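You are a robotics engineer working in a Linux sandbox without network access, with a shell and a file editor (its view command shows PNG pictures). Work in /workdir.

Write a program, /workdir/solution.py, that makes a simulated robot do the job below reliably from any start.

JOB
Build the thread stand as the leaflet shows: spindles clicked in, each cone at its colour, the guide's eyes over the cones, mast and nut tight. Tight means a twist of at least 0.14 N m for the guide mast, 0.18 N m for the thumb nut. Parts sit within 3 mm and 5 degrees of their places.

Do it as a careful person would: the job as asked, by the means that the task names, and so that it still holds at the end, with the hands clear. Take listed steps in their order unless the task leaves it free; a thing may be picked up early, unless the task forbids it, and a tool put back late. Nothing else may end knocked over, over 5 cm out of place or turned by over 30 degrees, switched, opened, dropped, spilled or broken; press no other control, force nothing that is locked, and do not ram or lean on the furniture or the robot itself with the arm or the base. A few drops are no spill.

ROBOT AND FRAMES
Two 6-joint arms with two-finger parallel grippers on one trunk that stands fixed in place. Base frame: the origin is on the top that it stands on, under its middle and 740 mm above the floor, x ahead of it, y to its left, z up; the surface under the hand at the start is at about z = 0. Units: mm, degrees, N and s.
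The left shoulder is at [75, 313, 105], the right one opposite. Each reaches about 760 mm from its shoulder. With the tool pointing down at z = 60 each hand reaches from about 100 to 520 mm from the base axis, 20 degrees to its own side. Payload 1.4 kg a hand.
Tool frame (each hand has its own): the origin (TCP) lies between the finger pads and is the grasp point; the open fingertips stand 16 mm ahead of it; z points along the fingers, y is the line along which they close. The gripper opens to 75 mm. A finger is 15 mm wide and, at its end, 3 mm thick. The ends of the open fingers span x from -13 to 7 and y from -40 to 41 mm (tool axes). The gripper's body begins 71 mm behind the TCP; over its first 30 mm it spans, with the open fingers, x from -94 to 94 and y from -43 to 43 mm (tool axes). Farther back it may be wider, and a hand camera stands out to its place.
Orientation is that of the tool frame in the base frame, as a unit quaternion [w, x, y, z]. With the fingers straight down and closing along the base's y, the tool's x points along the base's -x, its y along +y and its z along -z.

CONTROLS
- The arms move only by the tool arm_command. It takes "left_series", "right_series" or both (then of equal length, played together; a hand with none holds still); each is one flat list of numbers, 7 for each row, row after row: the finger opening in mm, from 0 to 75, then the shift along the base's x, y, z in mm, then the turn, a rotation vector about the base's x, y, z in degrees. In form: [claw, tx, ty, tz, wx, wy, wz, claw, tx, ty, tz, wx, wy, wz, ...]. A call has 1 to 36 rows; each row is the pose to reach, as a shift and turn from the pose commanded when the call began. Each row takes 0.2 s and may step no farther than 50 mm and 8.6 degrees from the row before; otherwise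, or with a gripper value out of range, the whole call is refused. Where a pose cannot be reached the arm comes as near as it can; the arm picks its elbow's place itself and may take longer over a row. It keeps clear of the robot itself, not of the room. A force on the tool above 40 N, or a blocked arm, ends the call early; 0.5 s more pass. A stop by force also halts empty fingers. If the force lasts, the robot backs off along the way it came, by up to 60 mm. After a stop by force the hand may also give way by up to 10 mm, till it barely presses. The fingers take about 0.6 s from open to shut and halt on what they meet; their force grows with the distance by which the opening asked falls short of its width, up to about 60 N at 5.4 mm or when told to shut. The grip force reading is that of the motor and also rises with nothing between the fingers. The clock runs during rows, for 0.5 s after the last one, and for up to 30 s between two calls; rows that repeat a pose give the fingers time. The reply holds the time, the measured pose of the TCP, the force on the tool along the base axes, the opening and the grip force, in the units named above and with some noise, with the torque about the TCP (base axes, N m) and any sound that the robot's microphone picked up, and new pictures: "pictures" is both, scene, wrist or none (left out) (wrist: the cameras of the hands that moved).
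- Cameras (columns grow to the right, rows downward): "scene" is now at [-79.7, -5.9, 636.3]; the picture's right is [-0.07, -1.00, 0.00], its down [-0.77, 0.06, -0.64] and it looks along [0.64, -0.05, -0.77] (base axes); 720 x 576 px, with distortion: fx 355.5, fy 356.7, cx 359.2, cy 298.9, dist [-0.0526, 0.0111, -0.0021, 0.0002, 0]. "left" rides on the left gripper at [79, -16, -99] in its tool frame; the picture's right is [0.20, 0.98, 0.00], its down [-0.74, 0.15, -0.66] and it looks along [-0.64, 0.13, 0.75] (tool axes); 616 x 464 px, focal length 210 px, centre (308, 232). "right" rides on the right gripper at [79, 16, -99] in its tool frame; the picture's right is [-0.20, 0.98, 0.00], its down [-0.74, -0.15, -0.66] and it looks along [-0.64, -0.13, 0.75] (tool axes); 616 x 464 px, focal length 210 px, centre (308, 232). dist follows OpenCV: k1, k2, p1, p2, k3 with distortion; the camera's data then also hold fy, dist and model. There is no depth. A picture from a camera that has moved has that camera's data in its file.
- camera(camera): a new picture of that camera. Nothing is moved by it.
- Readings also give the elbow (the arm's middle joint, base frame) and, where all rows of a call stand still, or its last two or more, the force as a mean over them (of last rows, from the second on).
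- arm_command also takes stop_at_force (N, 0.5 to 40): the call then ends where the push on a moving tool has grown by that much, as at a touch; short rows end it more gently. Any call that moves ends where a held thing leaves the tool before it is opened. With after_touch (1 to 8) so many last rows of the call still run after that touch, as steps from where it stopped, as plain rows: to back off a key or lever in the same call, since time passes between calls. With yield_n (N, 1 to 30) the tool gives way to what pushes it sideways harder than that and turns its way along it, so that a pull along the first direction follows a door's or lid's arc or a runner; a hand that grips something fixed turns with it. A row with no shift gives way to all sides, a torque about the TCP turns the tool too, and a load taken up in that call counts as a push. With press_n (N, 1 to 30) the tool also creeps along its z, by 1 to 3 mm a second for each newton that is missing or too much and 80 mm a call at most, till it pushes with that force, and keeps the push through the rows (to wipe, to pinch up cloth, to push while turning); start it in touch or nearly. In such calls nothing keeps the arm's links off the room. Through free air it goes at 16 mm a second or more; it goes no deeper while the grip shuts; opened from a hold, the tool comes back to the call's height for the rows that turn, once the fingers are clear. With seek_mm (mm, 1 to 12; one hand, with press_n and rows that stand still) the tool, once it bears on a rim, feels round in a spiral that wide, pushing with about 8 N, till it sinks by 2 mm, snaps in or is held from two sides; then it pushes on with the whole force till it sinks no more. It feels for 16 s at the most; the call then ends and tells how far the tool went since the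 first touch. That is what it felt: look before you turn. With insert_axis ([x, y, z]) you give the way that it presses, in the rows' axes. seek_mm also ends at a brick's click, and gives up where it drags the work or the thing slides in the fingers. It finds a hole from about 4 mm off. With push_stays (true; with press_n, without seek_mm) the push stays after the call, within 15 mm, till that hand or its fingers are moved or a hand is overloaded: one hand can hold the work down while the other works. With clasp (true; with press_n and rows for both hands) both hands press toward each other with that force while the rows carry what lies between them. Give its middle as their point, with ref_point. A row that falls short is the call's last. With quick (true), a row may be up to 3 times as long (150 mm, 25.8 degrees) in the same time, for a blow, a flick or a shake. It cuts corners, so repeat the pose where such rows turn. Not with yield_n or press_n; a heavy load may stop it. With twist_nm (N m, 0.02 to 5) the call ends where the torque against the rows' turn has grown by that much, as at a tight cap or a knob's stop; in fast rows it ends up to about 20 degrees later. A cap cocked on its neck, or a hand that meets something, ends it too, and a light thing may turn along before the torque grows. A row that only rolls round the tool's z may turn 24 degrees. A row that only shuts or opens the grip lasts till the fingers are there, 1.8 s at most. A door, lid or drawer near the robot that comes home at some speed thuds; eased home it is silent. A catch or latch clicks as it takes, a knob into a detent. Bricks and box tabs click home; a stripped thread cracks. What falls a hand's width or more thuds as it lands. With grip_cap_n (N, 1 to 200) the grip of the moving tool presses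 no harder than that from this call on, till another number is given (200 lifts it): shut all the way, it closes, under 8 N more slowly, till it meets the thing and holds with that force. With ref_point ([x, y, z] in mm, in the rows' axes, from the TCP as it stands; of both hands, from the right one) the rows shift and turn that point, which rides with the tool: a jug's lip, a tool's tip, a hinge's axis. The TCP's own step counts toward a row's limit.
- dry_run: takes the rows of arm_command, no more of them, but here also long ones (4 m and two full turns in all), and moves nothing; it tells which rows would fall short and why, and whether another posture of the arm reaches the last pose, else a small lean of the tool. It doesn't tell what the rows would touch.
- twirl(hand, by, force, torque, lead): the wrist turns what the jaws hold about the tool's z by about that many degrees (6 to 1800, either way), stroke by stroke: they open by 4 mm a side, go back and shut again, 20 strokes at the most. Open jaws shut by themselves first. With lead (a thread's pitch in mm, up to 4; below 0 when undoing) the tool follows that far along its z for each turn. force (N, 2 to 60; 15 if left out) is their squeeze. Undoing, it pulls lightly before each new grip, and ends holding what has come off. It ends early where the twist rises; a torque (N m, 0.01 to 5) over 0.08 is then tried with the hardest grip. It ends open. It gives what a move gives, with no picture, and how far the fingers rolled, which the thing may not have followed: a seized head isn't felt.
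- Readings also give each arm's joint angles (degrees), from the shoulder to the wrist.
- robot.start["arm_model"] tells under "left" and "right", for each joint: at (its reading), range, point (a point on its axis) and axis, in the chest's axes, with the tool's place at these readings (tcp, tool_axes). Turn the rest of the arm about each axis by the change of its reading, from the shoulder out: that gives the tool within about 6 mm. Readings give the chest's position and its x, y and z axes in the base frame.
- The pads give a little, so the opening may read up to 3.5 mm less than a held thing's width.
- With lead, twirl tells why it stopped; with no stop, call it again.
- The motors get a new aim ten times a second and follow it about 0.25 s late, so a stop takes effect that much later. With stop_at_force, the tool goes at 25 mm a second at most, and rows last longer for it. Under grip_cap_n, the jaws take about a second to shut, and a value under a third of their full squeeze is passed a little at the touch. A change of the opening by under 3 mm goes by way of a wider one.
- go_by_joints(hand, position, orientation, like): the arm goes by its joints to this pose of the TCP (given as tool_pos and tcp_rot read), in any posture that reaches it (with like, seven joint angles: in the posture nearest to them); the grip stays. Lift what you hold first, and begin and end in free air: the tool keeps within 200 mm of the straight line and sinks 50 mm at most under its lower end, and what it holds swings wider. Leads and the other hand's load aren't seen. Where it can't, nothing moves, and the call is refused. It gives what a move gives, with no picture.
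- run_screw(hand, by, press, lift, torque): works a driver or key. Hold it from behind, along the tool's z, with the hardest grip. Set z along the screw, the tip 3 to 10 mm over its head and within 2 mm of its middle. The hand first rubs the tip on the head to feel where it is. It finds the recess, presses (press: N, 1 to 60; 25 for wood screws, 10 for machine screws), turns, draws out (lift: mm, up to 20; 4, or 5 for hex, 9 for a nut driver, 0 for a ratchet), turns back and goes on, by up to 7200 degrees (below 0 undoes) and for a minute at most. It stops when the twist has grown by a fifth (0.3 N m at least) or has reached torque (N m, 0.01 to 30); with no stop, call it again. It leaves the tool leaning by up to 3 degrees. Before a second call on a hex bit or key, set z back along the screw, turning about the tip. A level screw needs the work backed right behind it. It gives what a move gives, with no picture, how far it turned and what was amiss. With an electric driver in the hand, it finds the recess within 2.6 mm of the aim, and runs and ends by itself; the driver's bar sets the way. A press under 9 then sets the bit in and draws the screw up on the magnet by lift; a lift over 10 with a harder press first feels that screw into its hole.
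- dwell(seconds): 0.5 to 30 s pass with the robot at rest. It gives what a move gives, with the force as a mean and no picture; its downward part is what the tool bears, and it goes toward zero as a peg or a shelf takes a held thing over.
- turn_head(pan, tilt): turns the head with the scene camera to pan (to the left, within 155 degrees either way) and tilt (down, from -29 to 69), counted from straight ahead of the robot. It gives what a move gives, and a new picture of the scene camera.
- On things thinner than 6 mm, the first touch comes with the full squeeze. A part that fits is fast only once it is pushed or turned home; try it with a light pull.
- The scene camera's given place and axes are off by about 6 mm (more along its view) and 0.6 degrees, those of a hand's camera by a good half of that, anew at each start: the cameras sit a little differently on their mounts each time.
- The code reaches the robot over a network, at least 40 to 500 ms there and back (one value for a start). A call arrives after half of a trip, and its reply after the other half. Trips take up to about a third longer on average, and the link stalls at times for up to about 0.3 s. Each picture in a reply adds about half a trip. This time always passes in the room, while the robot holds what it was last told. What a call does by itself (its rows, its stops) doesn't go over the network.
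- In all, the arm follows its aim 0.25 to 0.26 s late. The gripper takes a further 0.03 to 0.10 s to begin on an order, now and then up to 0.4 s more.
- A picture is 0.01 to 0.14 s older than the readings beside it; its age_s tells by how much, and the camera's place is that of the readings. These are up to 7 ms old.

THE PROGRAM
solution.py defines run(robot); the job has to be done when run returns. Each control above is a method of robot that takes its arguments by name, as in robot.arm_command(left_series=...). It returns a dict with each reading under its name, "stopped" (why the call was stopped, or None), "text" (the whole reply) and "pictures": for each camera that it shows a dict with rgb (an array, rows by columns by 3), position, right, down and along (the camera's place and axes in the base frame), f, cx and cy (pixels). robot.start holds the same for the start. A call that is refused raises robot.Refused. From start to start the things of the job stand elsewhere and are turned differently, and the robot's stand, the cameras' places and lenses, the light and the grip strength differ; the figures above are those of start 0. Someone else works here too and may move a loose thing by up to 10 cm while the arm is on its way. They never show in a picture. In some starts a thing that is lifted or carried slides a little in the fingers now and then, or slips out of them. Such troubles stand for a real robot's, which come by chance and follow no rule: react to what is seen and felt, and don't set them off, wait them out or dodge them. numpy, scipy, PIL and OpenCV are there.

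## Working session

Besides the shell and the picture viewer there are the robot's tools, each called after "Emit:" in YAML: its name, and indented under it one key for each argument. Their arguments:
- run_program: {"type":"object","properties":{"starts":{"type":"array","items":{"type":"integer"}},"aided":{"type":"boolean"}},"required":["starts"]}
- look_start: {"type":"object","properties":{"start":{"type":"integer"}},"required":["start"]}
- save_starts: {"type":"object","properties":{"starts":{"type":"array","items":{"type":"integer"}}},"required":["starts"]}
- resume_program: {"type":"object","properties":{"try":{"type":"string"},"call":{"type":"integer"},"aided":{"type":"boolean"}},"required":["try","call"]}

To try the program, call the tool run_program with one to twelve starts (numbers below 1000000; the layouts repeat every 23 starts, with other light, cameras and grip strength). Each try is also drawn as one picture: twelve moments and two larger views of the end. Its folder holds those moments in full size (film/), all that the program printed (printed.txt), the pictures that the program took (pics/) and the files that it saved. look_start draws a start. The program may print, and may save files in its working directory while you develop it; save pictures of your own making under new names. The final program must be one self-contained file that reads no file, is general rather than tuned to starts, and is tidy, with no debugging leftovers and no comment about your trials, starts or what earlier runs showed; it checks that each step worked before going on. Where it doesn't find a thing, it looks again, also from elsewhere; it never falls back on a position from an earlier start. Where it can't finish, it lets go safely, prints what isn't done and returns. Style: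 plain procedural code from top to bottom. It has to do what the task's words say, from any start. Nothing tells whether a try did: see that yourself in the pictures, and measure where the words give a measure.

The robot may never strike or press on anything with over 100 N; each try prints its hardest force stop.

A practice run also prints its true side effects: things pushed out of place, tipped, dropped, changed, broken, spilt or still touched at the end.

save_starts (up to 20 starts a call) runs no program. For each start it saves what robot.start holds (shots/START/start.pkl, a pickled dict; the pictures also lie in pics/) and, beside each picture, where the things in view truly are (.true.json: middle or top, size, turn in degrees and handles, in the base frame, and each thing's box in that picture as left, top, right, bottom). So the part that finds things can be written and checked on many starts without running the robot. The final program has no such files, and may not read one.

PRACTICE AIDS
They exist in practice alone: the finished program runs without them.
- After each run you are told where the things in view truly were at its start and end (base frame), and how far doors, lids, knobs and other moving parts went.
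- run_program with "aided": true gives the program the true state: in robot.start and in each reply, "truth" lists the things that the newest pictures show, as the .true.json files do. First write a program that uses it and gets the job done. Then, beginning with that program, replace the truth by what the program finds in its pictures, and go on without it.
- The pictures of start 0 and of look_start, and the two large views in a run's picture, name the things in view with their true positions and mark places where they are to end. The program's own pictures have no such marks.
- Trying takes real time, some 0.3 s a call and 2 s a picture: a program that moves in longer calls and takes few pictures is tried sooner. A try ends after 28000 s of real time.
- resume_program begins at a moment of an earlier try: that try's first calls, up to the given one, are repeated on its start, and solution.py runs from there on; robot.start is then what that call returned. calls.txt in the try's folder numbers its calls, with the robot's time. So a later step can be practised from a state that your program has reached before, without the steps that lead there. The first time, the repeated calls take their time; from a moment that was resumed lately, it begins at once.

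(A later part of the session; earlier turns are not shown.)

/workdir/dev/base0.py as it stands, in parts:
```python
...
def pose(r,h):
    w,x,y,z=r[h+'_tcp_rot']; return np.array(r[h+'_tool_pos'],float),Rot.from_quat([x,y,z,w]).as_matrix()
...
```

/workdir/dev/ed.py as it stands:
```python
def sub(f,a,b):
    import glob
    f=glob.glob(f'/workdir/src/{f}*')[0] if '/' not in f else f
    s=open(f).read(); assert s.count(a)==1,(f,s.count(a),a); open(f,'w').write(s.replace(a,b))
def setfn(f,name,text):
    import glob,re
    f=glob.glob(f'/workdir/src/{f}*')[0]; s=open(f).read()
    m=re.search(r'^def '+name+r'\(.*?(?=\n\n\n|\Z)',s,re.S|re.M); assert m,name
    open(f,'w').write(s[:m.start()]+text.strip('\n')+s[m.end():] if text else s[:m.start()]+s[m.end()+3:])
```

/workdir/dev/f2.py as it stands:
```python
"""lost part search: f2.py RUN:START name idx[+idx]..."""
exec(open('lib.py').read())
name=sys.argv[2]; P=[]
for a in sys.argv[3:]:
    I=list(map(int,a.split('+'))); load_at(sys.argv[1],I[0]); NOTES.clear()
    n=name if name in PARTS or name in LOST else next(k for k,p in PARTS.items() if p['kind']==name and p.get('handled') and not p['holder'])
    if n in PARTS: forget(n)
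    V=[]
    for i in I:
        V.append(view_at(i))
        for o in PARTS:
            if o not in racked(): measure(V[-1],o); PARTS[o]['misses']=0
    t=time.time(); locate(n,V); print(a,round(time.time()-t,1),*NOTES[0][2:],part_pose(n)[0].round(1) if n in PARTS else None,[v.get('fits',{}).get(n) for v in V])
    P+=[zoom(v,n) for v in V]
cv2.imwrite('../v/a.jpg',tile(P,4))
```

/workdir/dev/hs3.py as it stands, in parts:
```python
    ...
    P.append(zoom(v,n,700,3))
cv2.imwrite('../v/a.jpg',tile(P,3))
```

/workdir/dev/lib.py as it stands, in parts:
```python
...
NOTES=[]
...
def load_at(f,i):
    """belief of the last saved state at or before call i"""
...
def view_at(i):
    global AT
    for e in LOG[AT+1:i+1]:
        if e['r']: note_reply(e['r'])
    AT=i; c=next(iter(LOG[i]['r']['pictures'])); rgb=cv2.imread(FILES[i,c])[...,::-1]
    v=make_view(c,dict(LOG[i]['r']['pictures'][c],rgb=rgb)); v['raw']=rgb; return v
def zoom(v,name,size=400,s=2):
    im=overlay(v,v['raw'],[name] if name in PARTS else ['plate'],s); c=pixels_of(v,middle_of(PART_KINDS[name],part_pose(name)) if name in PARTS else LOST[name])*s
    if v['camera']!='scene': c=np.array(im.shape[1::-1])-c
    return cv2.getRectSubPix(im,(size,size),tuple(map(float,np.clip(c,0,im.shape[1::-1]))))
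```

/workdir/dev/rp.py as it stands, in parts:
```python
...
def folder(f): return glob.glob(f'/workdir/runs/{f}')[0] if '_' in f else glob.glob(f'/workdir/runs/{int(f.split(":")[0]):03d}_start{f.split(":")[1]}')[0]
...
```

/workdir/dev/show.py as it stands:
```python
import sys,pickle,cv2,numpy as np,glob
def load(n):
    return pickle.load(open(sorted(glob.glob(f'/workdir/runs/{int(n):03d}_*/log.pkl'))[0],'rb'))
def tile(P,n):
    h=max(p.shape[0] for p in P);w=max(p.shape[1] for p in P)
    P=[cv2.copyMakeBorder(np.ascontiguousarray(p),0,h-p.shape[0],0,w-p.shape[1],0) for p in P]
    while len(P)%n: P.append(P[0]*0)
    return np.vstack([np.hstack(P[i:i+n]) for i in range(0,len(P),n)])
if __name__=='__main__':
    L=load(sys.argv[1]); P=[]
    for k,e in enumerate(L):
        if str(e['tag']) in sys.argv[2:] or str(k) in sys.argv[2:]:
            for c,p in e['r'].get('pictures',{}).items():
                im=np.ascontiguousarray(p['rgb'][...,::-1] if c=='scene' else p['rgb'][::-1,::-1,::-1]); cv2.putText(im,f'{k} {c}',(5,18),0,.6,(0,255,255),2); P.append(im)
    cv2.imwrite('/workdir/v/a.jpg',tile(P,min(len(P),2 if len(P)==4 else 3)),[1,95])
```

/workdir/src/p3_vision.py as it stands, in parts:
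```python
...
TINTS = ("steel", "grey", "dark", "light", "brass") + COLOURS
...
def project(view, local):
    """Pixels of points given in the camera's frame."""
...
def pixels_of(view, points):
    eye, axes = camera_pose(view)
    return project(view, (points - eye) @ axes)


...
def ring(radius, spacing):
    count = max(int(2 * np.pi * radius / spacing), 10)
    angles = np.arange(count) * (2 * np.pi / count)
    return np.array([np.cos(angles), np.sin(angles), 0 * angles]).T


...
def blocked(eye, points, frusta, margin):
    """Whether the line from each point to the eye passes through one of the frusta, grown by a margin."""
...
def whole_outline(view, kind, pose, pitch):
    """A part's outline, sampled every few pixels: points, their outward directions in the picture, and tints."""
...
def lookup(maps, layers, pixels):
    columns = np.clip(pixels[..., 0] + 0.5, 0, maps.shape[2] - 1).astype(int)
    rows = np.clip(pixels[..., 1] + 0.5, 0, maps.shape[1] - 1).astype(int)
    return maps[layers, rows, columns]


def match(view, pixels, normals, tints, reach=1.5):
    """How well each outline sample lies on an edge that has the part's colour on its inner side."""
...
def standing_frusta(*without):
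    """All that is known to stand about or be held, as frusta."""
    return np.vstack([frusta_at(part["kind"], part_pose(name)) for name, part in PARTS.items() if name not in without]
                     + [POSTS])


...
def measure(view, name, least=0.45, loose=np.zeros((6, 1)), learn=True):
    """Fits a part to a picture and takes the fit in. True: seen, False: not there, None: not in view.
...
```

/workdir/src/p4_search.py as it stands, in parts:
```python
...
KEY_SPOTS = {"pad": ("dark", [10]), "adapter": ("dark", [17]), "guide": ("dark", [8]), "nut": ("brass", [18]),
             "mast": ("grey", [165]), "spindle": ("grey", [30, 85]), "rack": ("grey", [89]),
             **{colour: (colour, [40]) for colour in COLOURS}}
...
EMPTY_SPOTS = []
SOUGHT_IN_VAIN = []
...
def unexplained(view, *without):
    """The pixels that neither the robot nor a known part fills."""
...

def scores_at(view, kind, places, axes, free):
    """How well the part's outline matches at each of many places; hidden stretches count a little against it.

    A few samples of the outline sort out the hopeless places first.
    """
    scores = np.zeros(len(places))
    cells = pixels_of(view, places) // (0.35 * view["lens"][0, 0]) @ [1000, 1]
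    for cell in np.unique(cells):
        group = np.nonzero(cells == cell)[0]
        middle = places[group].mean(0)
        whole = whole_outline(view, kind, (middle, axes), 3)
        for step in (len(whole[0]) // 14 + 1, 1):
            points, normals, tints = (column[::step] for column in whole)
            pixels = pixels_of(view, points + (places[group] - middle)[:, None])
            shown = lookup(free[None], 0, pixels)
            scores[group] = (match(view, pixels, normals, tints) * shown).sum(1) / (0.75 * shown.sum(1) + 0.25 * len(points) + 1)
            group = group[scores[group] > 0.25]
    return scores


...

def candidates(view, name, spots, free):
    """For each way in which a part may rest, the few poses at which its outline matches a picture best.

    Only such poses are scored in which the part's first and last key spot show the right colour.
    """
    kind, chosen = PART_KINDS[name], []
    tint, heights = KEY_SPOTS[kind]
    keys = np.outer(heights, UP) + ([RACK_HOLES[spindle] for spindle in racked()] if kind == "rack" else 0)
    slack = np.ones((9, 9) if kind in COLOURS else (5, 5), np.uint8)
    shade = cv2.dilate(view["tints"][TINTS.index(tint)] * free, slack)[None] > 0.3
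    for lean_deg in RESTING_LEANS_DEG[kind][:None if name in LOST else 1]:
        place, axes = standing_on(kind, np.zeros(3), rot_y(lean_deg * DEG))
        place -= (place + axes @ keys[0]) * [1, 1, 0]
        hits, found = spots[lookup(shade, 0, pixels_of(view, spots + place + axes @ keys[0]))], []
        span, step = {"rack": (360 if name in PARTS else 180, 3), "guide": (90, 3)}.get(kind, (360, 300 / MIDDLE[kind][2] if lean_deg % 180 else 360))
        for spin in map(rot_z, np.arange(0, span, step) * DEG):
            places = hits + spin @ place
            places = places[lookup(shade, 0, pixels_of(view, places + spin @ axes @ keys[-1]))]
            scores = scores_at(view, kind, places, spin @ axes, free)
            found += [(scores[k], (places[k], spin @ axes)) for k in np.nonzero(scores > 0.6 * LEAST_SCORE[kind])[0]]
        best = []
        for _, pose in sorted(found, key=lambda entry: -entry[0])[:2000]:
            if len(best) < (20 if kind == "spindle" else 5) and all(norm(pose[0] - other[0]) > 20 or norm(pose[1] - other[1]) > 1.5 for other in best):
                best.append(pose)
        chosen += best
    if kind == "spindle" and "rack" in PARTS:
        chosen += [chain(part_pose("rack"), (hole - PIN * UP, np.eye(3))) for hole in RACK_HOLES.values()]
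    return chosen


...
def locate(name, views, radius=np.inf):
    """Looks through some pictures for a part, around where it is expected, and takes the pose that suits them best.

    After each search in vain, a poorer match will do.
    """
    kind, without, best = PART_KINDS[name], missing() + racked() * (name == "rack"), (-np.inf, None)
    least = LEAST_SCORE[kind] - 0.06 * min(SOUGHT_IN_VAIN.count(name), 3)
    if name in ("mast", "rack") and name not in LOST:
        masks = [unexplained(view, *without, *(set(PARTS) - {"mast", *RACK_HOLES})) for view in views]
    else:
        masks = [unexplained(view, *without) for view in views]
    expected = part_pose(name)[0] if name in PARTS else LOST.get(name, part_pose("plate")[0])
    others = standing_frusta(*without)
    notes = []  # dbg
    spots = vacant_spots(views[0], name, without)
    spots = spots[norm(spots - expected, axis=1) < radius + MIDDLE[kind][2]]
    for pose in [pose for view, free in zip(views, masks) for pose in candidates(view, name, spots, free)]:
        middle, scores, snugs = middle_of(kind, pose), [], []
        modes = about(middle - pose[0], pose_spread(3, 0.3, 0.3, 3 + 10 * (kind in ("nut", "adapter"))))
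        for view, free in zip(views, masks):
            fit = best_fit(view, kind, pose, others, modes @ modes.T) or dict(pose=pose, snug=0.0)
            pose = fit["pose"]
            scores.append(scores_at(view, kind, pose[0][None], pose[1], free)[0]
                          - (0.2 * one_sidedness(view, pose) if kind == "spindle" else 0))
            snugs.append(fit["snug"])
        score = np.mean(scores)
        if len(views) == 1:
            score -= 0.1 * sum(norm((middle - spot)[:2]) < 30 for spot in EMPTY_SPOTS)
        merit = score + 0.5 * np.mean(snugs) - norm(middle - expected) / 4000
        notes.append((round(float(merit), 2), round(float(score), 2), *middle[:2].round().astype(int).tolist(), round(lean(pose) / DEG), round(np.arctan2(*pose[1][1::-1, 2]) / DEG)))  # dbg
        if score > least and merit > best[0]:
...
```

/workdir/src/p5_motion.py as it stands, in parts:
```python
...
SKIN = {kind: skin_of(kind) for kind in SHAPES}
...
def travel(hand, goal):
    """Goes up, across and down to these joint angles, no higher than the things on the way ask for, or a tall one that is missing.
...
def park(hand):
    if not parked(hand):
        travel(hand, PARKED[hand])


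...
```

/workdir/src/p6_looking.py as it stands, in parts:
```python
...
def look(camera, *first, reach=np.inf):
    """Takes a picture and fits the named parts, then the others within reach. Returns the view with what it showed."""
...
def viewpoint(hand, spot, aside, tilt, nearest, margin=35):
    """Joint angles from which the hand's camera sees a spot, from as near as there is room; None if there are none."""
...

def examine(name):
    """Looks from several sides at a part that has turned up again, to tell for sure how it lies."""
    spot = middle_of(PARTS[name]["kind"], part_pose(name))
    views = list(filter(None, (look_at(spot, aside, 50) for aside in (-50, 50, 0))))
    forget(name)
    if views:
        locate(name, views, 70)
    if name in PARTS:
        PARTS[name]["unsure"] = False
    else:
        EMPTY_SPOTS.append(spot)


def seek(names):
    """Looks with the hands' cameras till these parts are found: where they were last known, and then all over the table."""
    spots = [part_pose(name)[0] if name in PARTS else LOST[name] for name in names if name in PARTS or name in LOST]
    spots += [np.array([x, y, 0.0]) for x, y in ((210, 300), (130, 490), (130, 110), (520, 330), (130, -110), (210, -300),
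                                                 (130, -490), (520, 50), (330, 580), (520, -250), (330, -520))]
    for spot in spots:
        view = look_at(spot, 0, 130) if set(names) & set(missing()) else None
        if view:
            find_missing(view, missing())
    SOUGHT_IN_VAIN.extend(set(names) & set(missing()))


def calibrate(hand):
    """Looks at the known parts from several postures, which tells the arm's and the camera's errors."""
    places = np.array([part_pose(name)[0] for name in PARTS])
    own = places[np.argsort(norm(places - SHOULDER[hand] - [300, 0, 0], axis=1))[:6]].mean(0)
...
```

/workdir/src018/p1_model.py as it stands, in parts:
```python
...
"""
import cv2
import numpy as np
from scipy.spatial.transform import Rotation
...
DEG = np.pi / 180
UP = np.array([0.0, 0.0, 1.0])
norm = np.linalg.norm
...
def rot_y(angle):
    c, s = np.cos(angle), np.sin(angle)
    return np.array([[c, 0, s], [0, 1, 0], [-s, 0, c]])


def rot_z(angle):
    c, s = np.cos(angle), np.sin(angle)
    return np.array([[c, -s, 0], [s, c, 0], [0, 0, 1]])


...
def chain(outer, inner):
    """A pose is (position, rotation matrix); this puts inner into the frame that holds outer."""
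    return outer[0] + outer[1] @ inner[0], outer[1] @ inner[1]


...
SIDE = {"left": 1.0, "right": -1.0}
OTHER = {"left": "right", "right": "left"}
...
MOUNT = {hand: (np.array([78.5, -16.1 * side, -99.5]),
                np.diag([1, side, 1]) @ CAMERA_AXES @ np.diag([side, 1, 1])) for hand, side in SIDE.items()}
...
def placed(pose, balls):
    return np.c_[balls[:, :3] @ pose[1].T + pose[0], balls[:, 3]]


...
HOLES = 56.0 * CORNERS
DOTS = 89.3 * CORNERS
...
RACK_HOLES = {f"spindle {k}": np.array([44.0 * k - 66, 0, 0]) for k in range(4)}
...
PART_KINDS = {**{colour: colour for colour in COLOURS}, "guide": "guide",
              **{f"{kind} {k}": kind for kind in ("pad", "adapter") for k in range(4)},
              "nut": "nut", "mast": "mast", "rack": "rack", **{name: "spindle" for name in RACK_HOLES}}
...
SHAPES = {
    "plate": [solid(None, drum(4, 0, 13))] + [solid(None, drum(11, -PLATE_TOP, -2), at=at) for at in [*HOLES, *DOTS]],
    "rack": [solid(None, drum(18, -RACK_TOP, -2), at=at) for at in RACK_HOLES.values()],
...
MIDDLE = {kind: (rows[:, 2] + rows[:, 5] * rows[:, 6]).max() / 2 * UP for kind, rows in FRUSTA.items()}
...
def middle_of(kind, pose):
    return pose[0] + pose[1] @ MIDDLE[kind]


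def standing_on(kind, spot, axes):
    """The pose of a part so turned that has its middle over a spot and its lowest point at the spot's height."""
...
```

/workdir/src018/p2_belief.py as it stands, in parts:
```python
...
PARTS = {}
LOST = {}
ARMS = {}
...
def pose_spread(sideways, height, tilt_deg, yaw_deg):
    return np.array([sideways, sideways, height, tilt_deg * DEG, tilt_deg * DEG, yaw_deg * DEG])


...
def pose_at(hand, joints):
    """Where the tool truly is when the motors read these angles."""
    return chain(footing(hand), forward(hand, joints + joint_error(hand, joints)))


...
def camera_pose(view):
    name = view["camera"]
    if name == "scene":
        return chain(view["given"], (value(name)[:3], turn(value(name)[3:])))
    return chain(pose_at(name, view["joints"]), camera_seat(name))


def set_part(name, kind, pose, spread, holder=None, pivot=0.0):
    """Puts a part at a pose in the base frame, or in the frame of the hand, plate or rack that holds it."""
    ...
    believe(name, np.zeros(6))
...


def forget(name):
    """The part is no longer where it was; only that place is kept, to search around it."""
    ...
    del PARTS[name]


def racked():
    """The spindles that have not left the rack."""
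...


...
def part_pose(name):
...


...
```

```bash
cd /workdir/dev; export OMP_NUM_THREADS=1 OPENBLAS_NUM_THREADS=1; cat > f3.py <<'E'
exec(open('lib.py').read())
P=[]
for i in (622,720):
    load_at('18:84',i); v=view_at(i)
    for o in ['plate']+list(PARTS):
        if o not in racked(): print(o,measure(v,o),end=' ')
    SOUGHT_IN_VAIN[:]=['nut']*3; NOTES.clear(); locate('nut',[v]); print(NOTES[0])
    c=pixels_of(v,np.array([323,185,32.]))
    def cr(im): return cv2.resize(cv2.getRectSubPix(np.ascontiguousarray(im),(50,50),tuple(map(float,c))),None,fx=8,fy=8,interpolation=cv2.INTER_NEAREST)
    P+=[cr(v['raw'][...,::-1]),cr(np.uint8(255*v['tints'][4])[...,None].repeat(3,2)),cr(np.uint8(255*unexplained(v,'nut'))[...,None].repeat(3,2)),zoom(v,'nut',400,8)]
    x,y=c.round().astype(int); print(v['tones'][y-4:y+5:2,x-4:x+5:2].transpose(2,0,1))
cv2.imwrite('../v/a.jpg',tile(P,4))
E
python3 f3.py
```

```text
plate True plate True red True blue True green True guide True pad 0 True pad 1 None pad 2 True pad 3 True adapter 0 None adapter 1 None adapter 2 None adapter 3 None nut None mast True rack True spindle 0 None spindle 1 None spindle 2 None spindle 3 None yellow True ('find', 'nut', 'scene', False)
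[[[-0.55 -1.63 -1.31 -0.64 -0.72]
  [-0.92 -1.06 -0.97 -0.83 -0.93]
  [-1.03 -0.91 -0.77 -0.83 -1.07]
  [-0.58 -0.48 -0.47 -0.4  -0.79]
  [-0.67 -0.71 -0.69 -0.68 -0.64]]

 [[-0.08  0.06  0.1   0.02 -0.1 ]
  [ 0.07  0.09  0.16  0.16  0.04]
  [ 0.14  0.11  0.16  0.2   0.17]
  [ 0.07  0.08  0.09  0.08  0.13]
  [ 0.11  0.12  0.1   0.1   0.1 ]]

 [[-0.2  -0.02  0.05 -0.08 -0.21]
  [ 0.07  0.14  0.21  0.2   0.02]
  [ 0.37  0.38  0.37  0.44  0.37]
  [ 0.26  0.25  0.3   0.24  0.36]
  [ 0.31  0.34  0.35  0.35  0.29]]]
plate True plate True red None blue True green True guide None pad 0 True pad 1 None pad 2 True pad 3 True adapter 0 None adapter 1 None adapter 2 None adapter 3 None mast None rack None spindle 0 None spindle 1 None spindle 2 None spindle 3 None yellow True ('find', 'nut', 'right', True, (0.71, 0.41, 327, 188, 180, 94))
[[[-0.46 -0.82 -0.76 -0.79 -0.82]
  [ 0.16 -0.76 -0.76 -0.73 -0.77]
  [ 0.29 -0.02 -0.84 -0.73 -0.74]
  [-0.28  0.24 -0.42 -0.81 -0.75]
  [-1.11 -0.48  0.34 -0.2  -0.78]]

 [[ 0.1   0.13  0.11  0.11  0.11]
  [-0.02  0.1   0.11  0.11  0.11]
  [-0.05 -0.04  0.13  0.12  0.12]
  [ 0.03 -0.05  0.06  0.13  0.11]
  [ 0.18  0.04 -0.06  0.02  0.11]]

 [[ 0.37  0.48  0.36  0.38  0.38]
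  [ 0.15  0.63  0.4   0.35  0.37]
  [ 0.13  0.22  0.58  0.36  0.34]
  [ 0.31  0.11  0.41  0.53  0.38]
  [ 0.48  0.31  0.05  0.25  0.52]]]
```

View /workdir/v/a.jpg

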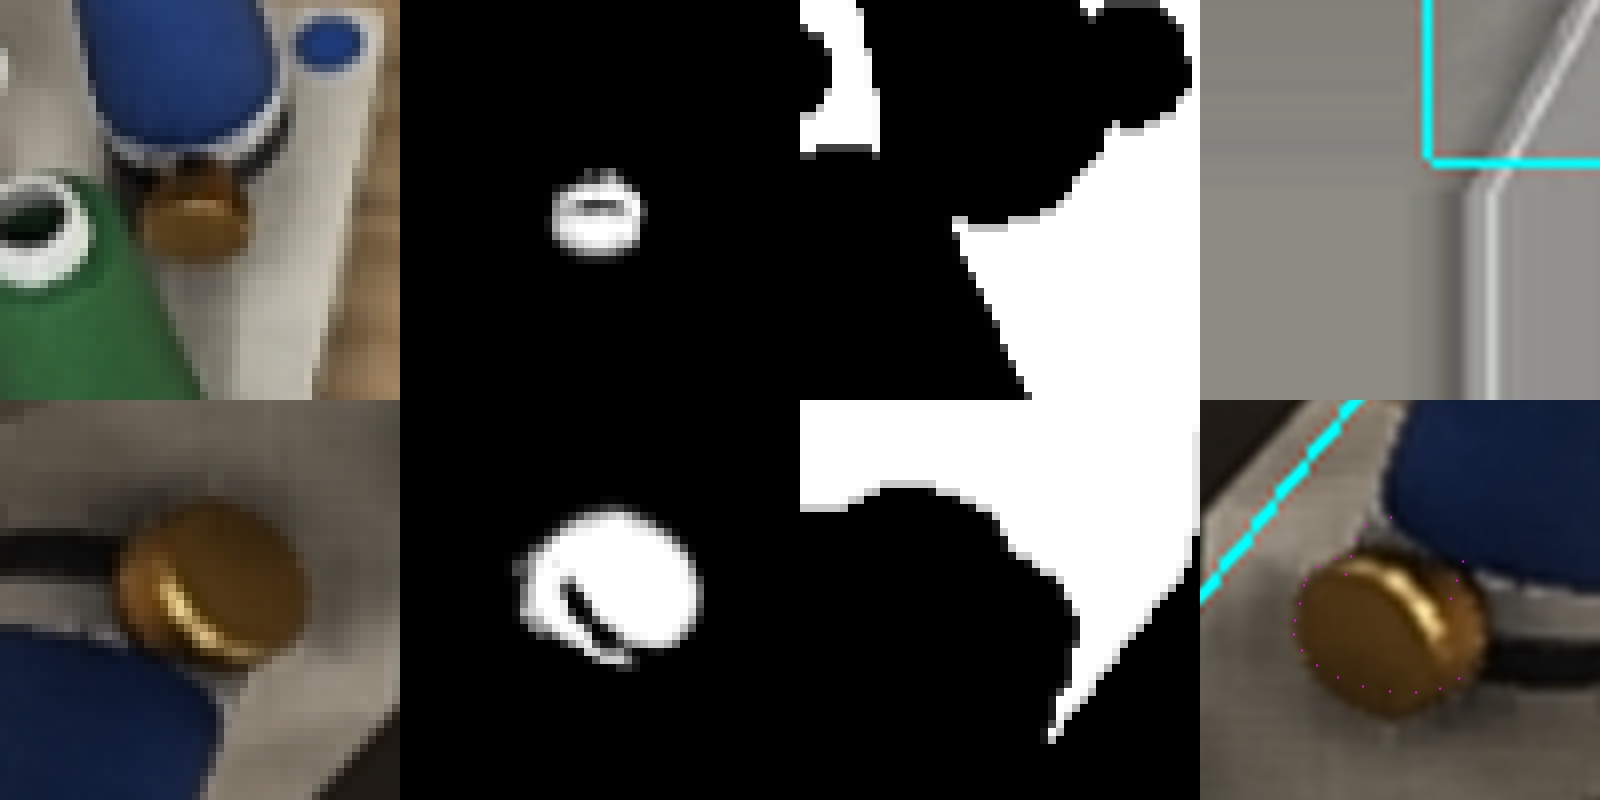

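```bash
cd /workdir/dev; export OMP_NUM_THREADS=1 OPENBLAS_NUM_THREADS=1; python3 - <<'E'
from ed import *
setfn('p4','unexplained','''
def looks_alike(kind, other):
    """Whether a part of another kind could be taken for one of this kind."""
    tints = [KEY_SPOTS[kind][0], KEY_SPOTS.get(other, KEY_SPOTS[kind])[0]]
    return tints[0] in ("grey", tints[1]) or sorted(tints) == ["brass", "yellow"]


def sight_limits(view, kind, *without):
    """For each pixel, the level distance from the camera up to which a part of this kind can be made out.

    The known parts cut it short; it is nil on those that look alike, and on the robot.
    """
    (eye, axes), spokes, rows = camera_pose(view), ring(1, 0.4), standing_frusta(*without)
    ends = rows[:, :3] + np.outer([0, 1], rows[:, 6])[..., None] * rows[:, 3:6]
    layers = sorted(zip(norm((ends - eye)[..., :2], axis=2).min(0), rows), key=lambda layer: -layer[0])
    unlike = [name for name, part in PARTS.items() if not looks_alike(kind, part["kind"])]
    limits = np.full(view["hidden"].shape, 1e4, np.float32)
    for distance, row in layers + [(0.0, row) for row in standing_frusta(*without, *unlike)]:
        rim = spokes[:, :2] @ np.linalg.svd(row[None, 3:6])[2][1:]
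        local = (row[:3] + np.vstack([rim * row[7], rim * row[8] + row[3:6] * row[6]]) - eye) @ axes
        if local[:, 2].min() > 20:
            hull = cv2.convexHull(project(view, local).round().astype(np.int32))
            cv2.fillConvexPoly(limits, hull, distance)
            cv2.polylines(limits, [hull], True, distance, 3)
    return limits * (cv2.dilate(np.uint8(view["hidden"]), np.ones((9, 9), np.uint8)) == 0)
''')
sub('p4','def scores_at(view, kind, places, axes, free):','def scores_at(view, kind, places, axes, limits):')
sub('p4','''    scores = np.zeros(len(places))
    cells''','''    scores, distances = np.zeros(len(places)), norm((places - camera_pose(view)[0])[:, :2], axis=1)
    cells''')
sub('p4','shown = lookup(free[None], 0, pixels)','shown = lookup(limits[None], 0, pixels) > distances[group, None]')
sub('p4','def candidates(view, name, spots, free):','def candidates(view, name, spots, limits):')
sub('p4','[TINTS.index(tint)] * free, slack)','[TINTS.index(tint)] * (limits > 0), slack)')
sub('p4','''        masks = [unexplained(view, *without, *(set(PARTS) - {"mast", *RACK_HOLES})) for view in views]
    else:
        masks = [unexplained(view, *without) for view in views]''','''        sights = [sight_limits(view, kind, *without, *(set(PARTS) - {"mast", *RACK_HOLES})) for view in views]
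    else:
        sights = [sight_limits(view, kind, *without) for view in views]''')
sub('p4','for view, free in zip(views, masks) for pose in candidates(view, name, spots, free)]','for view, limits in zip(views, sights) for pose in candidates(view, name, spots, limits)]')
sub('p4','for view, free in zip(views, masks):','for view, limits in zip(views, sights):')
sub('p4','pose[0][None], pose[1], free)','pose[0][None], pose[1], limits)')
setfn('p6','examine','''
def examine(name):
    """Looks at a part that has turned up again from the three sides that show it best, to tell for sure how it lies."""
    kind, others, options, views = PARTS[name]["kind"], standing_frusta(name), [], []
    spot, skin = middle_of(kind, part_pose(name)), placed(part_pose(name), SKIN[kind])[:, :3]
    for hand in SIDE:
        park(hand)
        ARMS[hand]["grip"] = 75.0
    for hand, aside, tilt in itertools.product(SIDE, range(-80, 81, 40), (15, 40)):
        joints = viewpoint(hand, spot, aside * DEG, tilt * DEG, 50, 25)
        if joints is not None:
            eye = chain(pose_at(hand, joints), MOUNT[hand])[0]
            options.append([blocked(eye, skin, others, 0).mean() + norm(eye - spot) / 500, hand, joints, (eye - spot) / norm(eye - spot)])
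    for _ in options[:3]:
        _, hand, joints, side = min(options, key=lambda option: option[0])
        for option in options:
            option[0] += 0.6 * np.exp(-norm(option[3] - side) ** 2 / 0.3)
        park(OTHER[hand])
        travel(hand, joints)
        views.append(look(hand, reach=400))
    forget(name)
    if views:
        locate(name, views, 70)
    if name in PARTS:
        PARTS[name]["unsure"] = False
    else:
        EMPTY_SPOTS.append(spot)
''')
sub('p1','import cv2\n','import itertools\n\nimport cv2\n')
E
grep -n "unexplained" ../src/*.py *.py | cut -c1-120
sed -i "s/np.uint8(255\*unexplained(v,'nut'))/np.uint8(np.minimum(sight_limits(v,'nut','nut')\/2,255))/; s/for i in (622,720)/for i in (691,720)/" f3.py; python3 f3.py | grep find | sed 's/.*find/find/'
```

```text
e2.py:54:        free = unexplained(view, *(PARTS if kind in ("mast", "spindle") else missing()))
f3.py:10:    P+=[cr(v['raw'][...,::-1]),cr(np.uint8(255*v['tints'][4])[...,None].repeat(3,2)),cr(np.uint8(255*unexplaineTraceback (most recent call last):
  File "/workdir/dev/f3.py", line 7, in <module>
    SOUGHT_IN_VAIN[:]=['nut']*3; NOTES.clear(); locate('nut',[v]); print(NOTES[0])
                                                ~~~~~~^^^^^^^^^^^
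  File "/workdir/src/p4_search.py", line 180, in locate
    for pose in [pose for view, limits in zip(views, sights) for pose in candidates(view, name, spots, limits)]:
                                                                         ~~~~~~~~~~^^^^^^^^^^^^^^^^^^^^^^^^^^^
  File "/workdir/src/p4_search.py", line 138, in candidates
    scores = scores_at(view, kind, places, spin @ axes, free)
                                                        ^^^^
NameError: name 'free' is not defined
```

View /workdir/v/a.jpg

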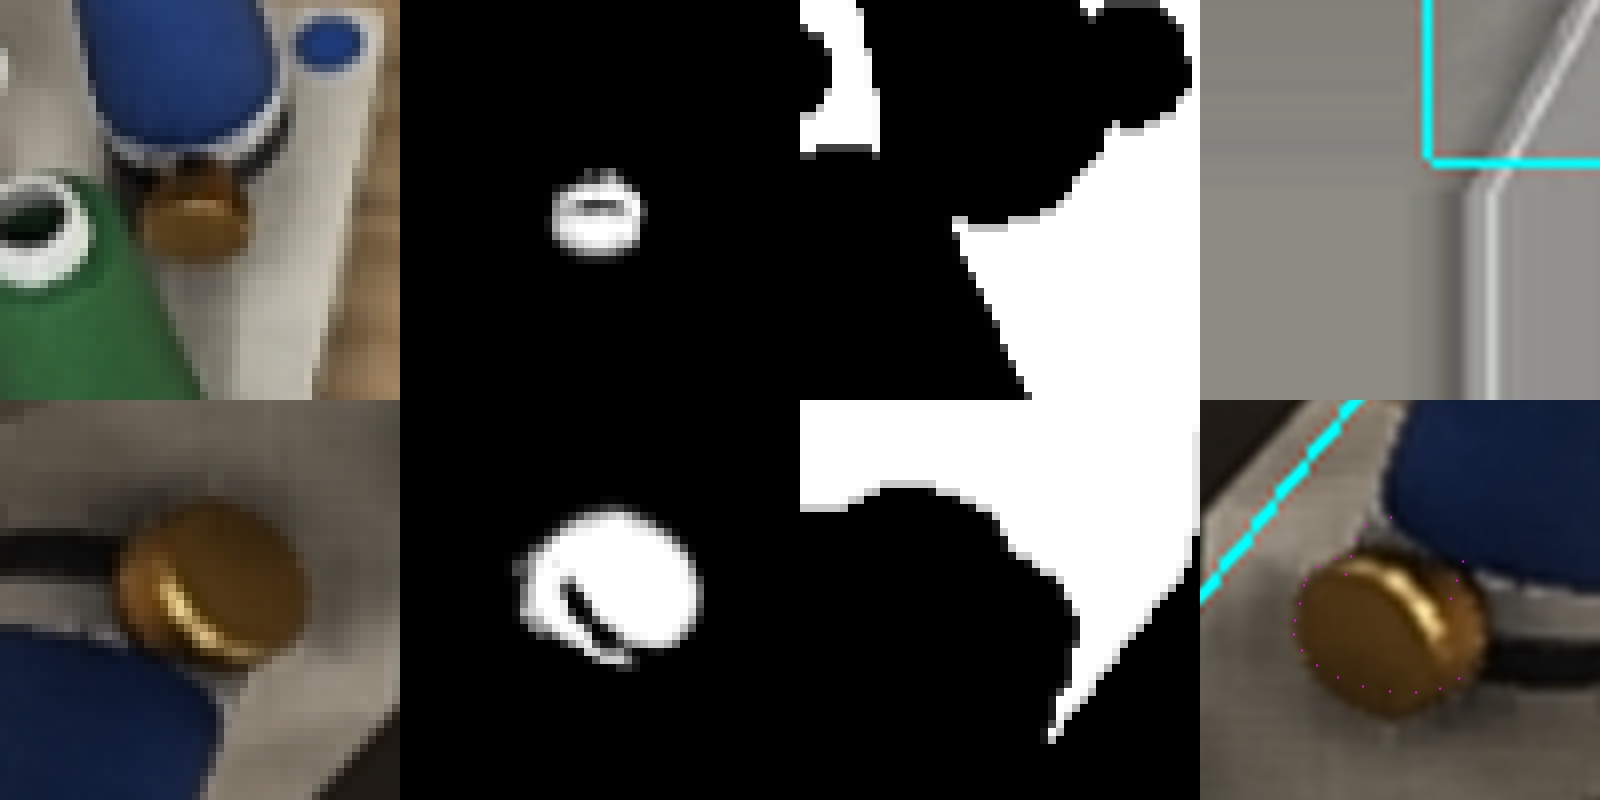

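```bash
cd /workdir/dev; export OMP_NUM_THREADS=1 OPENBLAS_NUM_THREADS=1; python3 - <<'E'
from ed import *
sub('p4','spin @ axes, free)','spin @ axes, limits)')
E
python3 f3.py | grep find | sed 's/.*find/find/'; python3 f2.py 18:84 nut 691+720 691+693+720 | cut -c1-260;  python3 f3.py >/dev/null
```

```text
find', 'nut', 'scene', True, (0.87, 0.49, 322, 185, 90, 84), (0.86, 0.42, 324, 185, 0, -167), (0.8, 0.39, 328, 189, 62, -139), (0.8, 0.38, 327, 184, 90, -174))
find', 'nut', 'right', True, (0.74, 0.32, 322, 186, 62, -142), (0.71, 0.4, 323, 185, 90, 165), (0.71, 0.39, 319, 179, 90, 63), (0.7, 0.36, 326, 182, 62, 169))
691+720 0.7 scene False (0.78, 0.34, 327, 184, 90, -173) (0.76, 0.36, 324, 185, 0, -152) (0.75, 0.36, 326, 185, 62, 168) (0.74, 0.42, 322, 185, 90, 82) None [None, None]
691+693+720 1.4 scene False (0.82, 0.47, 322, 185, 90, 65) (0.8, 0.37, 327, 184, 90, -173) (0.8, 0.37, 327, 184, 90, -173) (0.79, 0.39, 324, 185, 0, -157) None [None, None, None]
```

View /workdir/v/a.jpg

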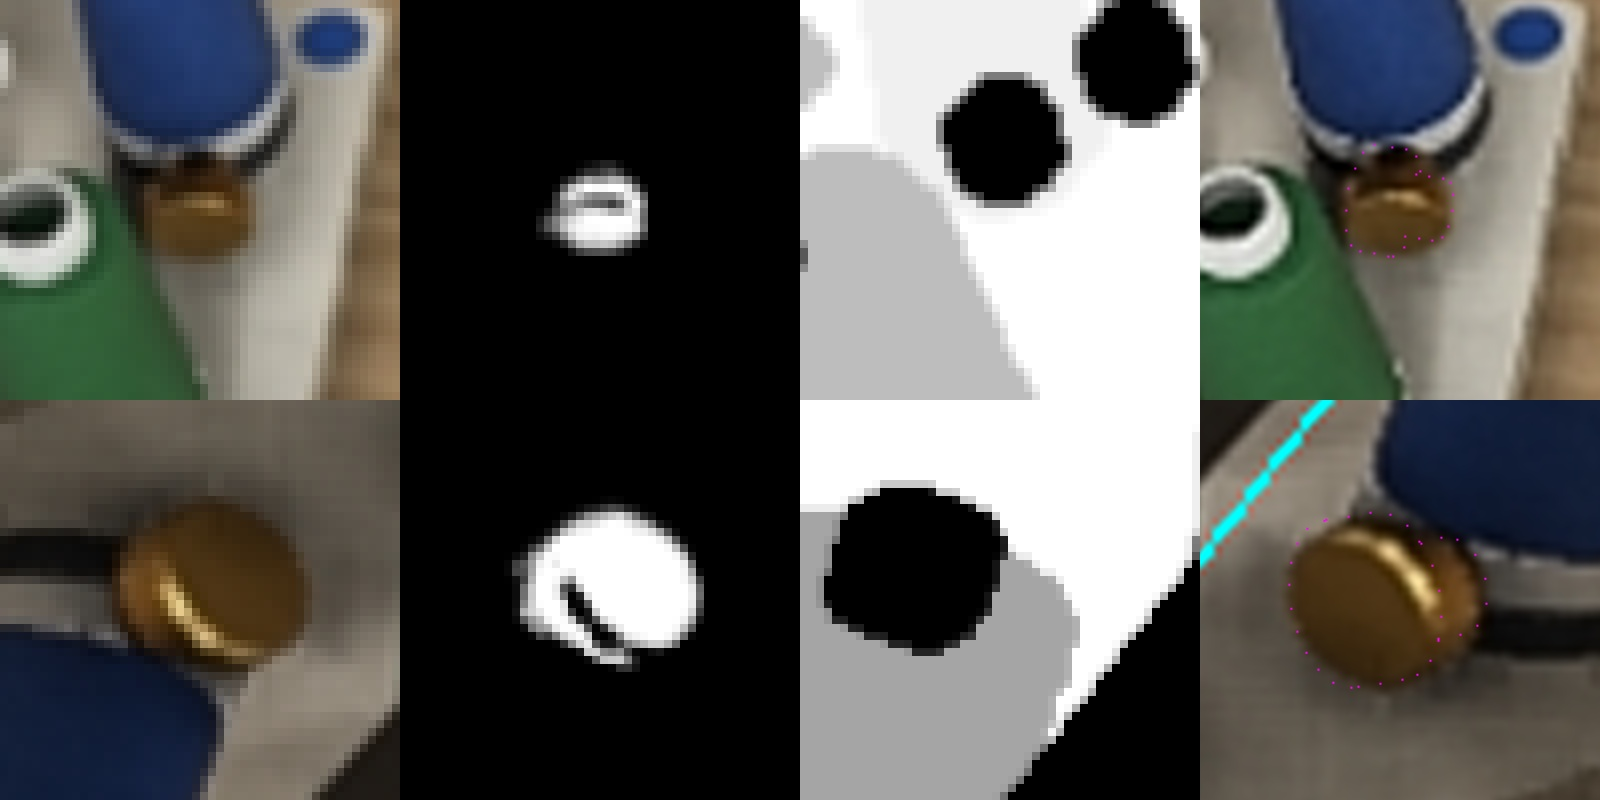

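```bash
cd /workdir/dev; export OMP_NUM_THREADS=1 OPENBLAS_NUM_THREADS=1; python3 - <<'E'
from ed import *
setfn('p4','looks_alike','''
def looks_alike(kind, other):
    """Whether a part of another kind could be taken for one of this kind."""
    tints = [KEY_SPOTS[kind][0], "light" if other == "plate" else KEY_SPOTS[other][0]]
    return tints[0] in ("grey", tints[1]) or sorted(tints) == ["brass", "yellow"]
''')
E
python3 f3.py | grep find | sed 's/.*find/find/'; python3 f2.py 18:84 nut 691+720 691+693+720 708 711 714 726 729 735 738 743 | cut -c1-260
cat > f4.py <<'E'
"""false alarms: pretend an extra part of each kind is lost. f4.py RUN:START.."""
exec(open('lib.py').read())
import rp
for f in sys.argv[1:]:
    S=sorted(int(x.split('_')[-1][:-4]) for x in glob.glob(rp.folder(f)+'/state_*.pkl')); R={}
    for s in S[:-1:2]:
        load_at(f,s); I=[i for (i,c) in sorted(FILES) if i>=s][:2]
        for i in I:
            load_at(f,s); v=view_at(i)
            for o in ['plate']+list(PARTS):
                if o not in racked(): measure(v,o); PARTS[o]['misses']=0
            for k in ('nut','adapter','pad','guide','red','blue','yellow'):
                n='x'+k; PART_KINDS[n]=k; LOST[n]=part_pose('plate')[0]; NOTES.clear(); locate(n,[v]); PARTS.pop(n,None); del PART_KINDS[n],LOST[n]
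                if len(NOTES[0])>4: b=max(NOTES[0][4:],key=lambda x:x[1]); R.setdefault(k,[]).append((b[1],i,v['camera'][0],*(np.array(b[2:4])-part_pose('plate')[0][:2]).round().astype(int).tolist(),b[4]))
    for k in R: print(f,k,sorted(R[k])[::-1][:4],flush=True)
E
(python3 f4.py 18:53 18:47 & python3 f4.py 18:73 18:79; wait)
```

```text
find', 'nut', 'scene', True, (0.85, 0.4, 329, 190, 62, -160), (0.84, 0.39, 324, 187, 90, -160), (0.8, 0.42, 319, 185, 90, 83), (0.79, 0.4, 321, 190, 62, -95))
find', 'nut', 'right', True, (0.88, 0.47, 325, 189, 62, -136), (0.88, 0.42, 324, 184, 90, -174), (0.83, 0.43, 323, 191, 90, -121), (0.78, 0.46, 330, 194, 180, 109))
691+720 0.9 scene False (0.84, 0.4, 324, 184, 90, -173) (0.82, 0.42, 329, 190, 62, -155) (0.8, 0.38, 315, 181, 90, -174) (0.79, 0.39, 321, 190, 62, -104) None [None, None]
691+693+720 1.9 scene False (0.84, 0.4, 324, 184, 90, -173) (0.83, 0.39, 329, 190, 62, -151) (0.81, 0.38, 315, 181, 90, -175) (0.79, 0.38, 321, 188, 0, -145) None [None, None, None]
708 0.1 left False None [None]
711 0.1 left False None [None]
714 0.0 left False None [None]
726 0.1 left False None [None]
729 0.0 left False None [None]
735 0.0 right False None [None]
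738 0.0 right False None [None]
743 0.0 left False None [None]
18:53 adapter [(0.56, 228, 's', 262, 912, 99), (0.5, 407, 's', 108, 388, 99), (0.43, 52, 's', 300, -558, 99), (0.42, 563, 's', 292, -615, 99)]
18:53 red [(0.25, 313, 's', 78, 75, 95), (0.24, 52, 's', 60, 78, 0), (0.23, 463, 's', 79, 78, 95), (0.23, 162, 's', 60, 78, 0)]
18:53 nut [(0.45, 407, 's', -89, 90, 90), (0.34, 796, 's', -90, 90, 90), (0.34, 612, 's', -90, 90, 90), (0.34, 563, 's', -89, 90, 90)]
18:53 guide [(0.24, 162, 's', -3, 0, 0), (0.21, 360, 'l', 42, -165, 180), (0.12, 512, 'l', 37, -225, 0)]
18:53 blue [(0.24, 463, 's', 78, -75, 94), (0.14, 361, 's', 85, -72, 94), (0.12, 360, 'l', 85, -24, 94)]
18:53 pad [(0.35, 407, 's', 210, 322, 0)]
18:73 adapter [(0.55, 46, 's', 225, -580, 99), (0.52, 580, 's', 336, -868, 99), (0.5, 517, 's', 141, -727, 99), (0.49, 644, 's', 141, -727, 99)]
18:73 pad [(0.4, 46, 's', 234, -580, 0), (0.37, 196, 's', 0, -868, 0), (0.34, 580, 's', 375, -682, 0), (0.34, 467, 's', 0, -868, 0)]
18:73 red [(0.15, 420, 's', 60, 83, 95), (0.13, 46, 's', 78, 58, 95), (0.11, 467, 's', 70, 85, 95), (0.01, 369, 's', 63, 89, 95)]
18:73 blue [(0.16, 196, 's', 52, -106, 94), (0.05, 580, 's', 81, -87, 95)]
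18:73 nut [(0.38, 369, 's', -87, 86, 0), (0.34, 644, 's', -89, 83, 90), (0.29, 580, 's', -89, 83, 90), (0.2, 517, 's', -101, 89, 62)]
18:73 yellow [(0.24, 644, 's', 383, -608, 94), (0.19, 517, 's', -103, 99, 95)]
18:73 guide [(0.24, 580, 's', 381, -667, 180)]
18:47 adapter [(0.49, 51, 's', 256, -341, 99), (0.42, 516, 's', 188, -716, 99), (0.39, 396, 's', 331, 493, 99), (0.38, 305, 's', 301, 460, 99)]
18:47 pad [(0.32, 51, 's', 259, -338, 0)]
18:47 blue [(0.25, 396, 's', 88, -78, 94), (0.25, 350, 's', 85, -75, 95), (0.2, 516, 's', 85, -76, 94), (0.2, 448, 's', 85, -72, 94)]
18:47 red [(0.24, 396, 's', 65, 101, 94), (0.24, 184, 's', 97, 89, 94), (0.16, 250, 'l', 55, 89, 94)]
18:47 nut [(0.35, 571, 's', -91, 91, 90), (0.35, 448, 's', -91, 91, 90), (0.34, 820, 's', -91, 91, 90), (0.34, 516, 's', -90, 91, 90)]
18:47 yellow [(0.12, 350, 's', -79, 83, 94)]
18:47 guide [(0.23, 820, 's', 160, -47, 180)]
18:79 adapter [(0.85, 357, 's', -231, 188, 0), (0.46, 222, 's', 165, 665, 99), (0.45, 522, 's', 225, 914, 99), (0.41, 323, 's', 270, 350, 99)]
18:79 red [(0.29, 473, 's', 80, 76, 94), (0.23, 52, 's', 42, 74, 0), (0.2, 273, 's', 75, 73, 95), (0.19, 859, 's', 42, 77, 0)]
18:79 blue [(0.24, 522, 's', 87, -62, 94), (0.24, 473, 's', 91, -78, 95), (0.24, 167, 's', 95, -90, 94)]
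18:79 guide [(0.37, 357, 's', -228, 191, 180), (0.36, 322, 'l', 159, -46, 180), (0.18, 859, 's', -3, 2, 180), (0.1, 221, 'l', 210, -166, 180)]
18:79 pad [(0.32, 357, 's', 222, -361, 0), (0.32, 323, 's', 282, 368, 0), (0.3, 222, 's', 321, 665, 0)]
18:79 nut [(0.41, 357, 's', -90, 92, 0), (0.4, 652, 's', -90, 89, 90), (0.37, 651, 'r', -79, 86, 62), (0.34, 597, 's', -92, 92, 90)]
18:79 yellow [(0.18, 859, 's', -78, 81, 95)]
```

```bash
cd /workdir/dev; export OMP_NUM_THREADS=1 OPENBLAS_NUM_THREADS=1; python3 - <<'E'
from ed import *
sub('p1','for at in [*HOLES, *DOTS]],','for at in HOLES],')
sub('p4','''it is nil on those that look alike, and on the robot.''','''it is nil on those that look alike, on the colour dots and on the robot.''')
sub('p4','''    limits = np.full(view["hidden"].shape, 1e4, np.float32)
    for distance, row in layers + [(0.0, row) for row in standing_frusta(*without, *unlike)]:''','''    dots = [np.r_[chain(part_pose("plate"), (dot, np.eye(3)))[0], UP, 1, 11, 11] for dot in DOTS]
    limits = np.full(view["hidden"].shape, 1e4, np.float32)
    for distance, row in layers + [(0.0, row) for row in [*standing_frusta(*without, *unlike), *dots]]:''')
E
cat > f3.py <<'E'
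exec(open('lib.py').read())
P=[];V=[]
load_at('18:84',691)
for i in (691,693,695,720):
    v=view_at(i); V.append(v)
    for o in ['plate']+list(PARTS):
        if o not in racked(): measure(v,o)
L=[sight_limits(v,'nut','nut') for v in V]
rng=np.random.default_rng(0); best=(-1,None)
def pose(x): 
    ax=rot_z(x[3]*DEG)@rot_y(x[4]*DEG); return x[:3]-ax@MIDDLE['nut'],ax
def sc(x): p=pose(x); return [scores_at(v,'nut',p[0][None],p[1],l)[0] for v,l in zip(V,L)]
x=np.array([324,186,32,-160,70.]); s=np.mean(sc(x))
for k in range(1500):
    y=x+rng.normal(0,1,5)*[2,2,2,15,15]*rng.choice([1,.4,.15]); t=np.mean(sc(y))
    if t>s: x,s=y,t
print(x,sc(x),standing_on('nut',17*UP,pose(x)[1])[0][2],pose(x)[0][2],part_pose('plate')[0])
set_part('nut','nut',pose(x),pose_spread(1,1,1,1))
for v in V:
    pts,nr,ti=whole_outline(v,'nut',pose(x),1.5); px=pixels_of(v,pts); m=match(v,px,nr,ti); c=px.mean(0).round()
    im=cv2.resize(cv2.getRectSubPix(np.ascontiguousarray(v['raw'][...,::-1]),(41,41),tuple(map(float,c))),None,fx=12,fy=12,interpolation=cv2.INTER_CUBIC)
    for p,q in zip(px,m): cv2.circle(im,tuple(((p-c+20.5)*12).astype(int)),3,(0,int(255*np.clip(q*1.3,0,1)),int(255*np.clip(1-q*1.3,0,1))),-1)
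    P.append(im)
cv2.imwrite('../v/a.jpg',tile(P,4))
E
python3 f3.py
```

```text
[ 323.48  186.26   28.1  -168.48   30.34] [np.float64(0.4483124517625378), np.float64(0.46019783020019533), np.float64(0.5556647356818704), np.float64(0.548407272056297)] 21.445074009454775 17.739105921288022 [305.3  251.15  17.09]
```

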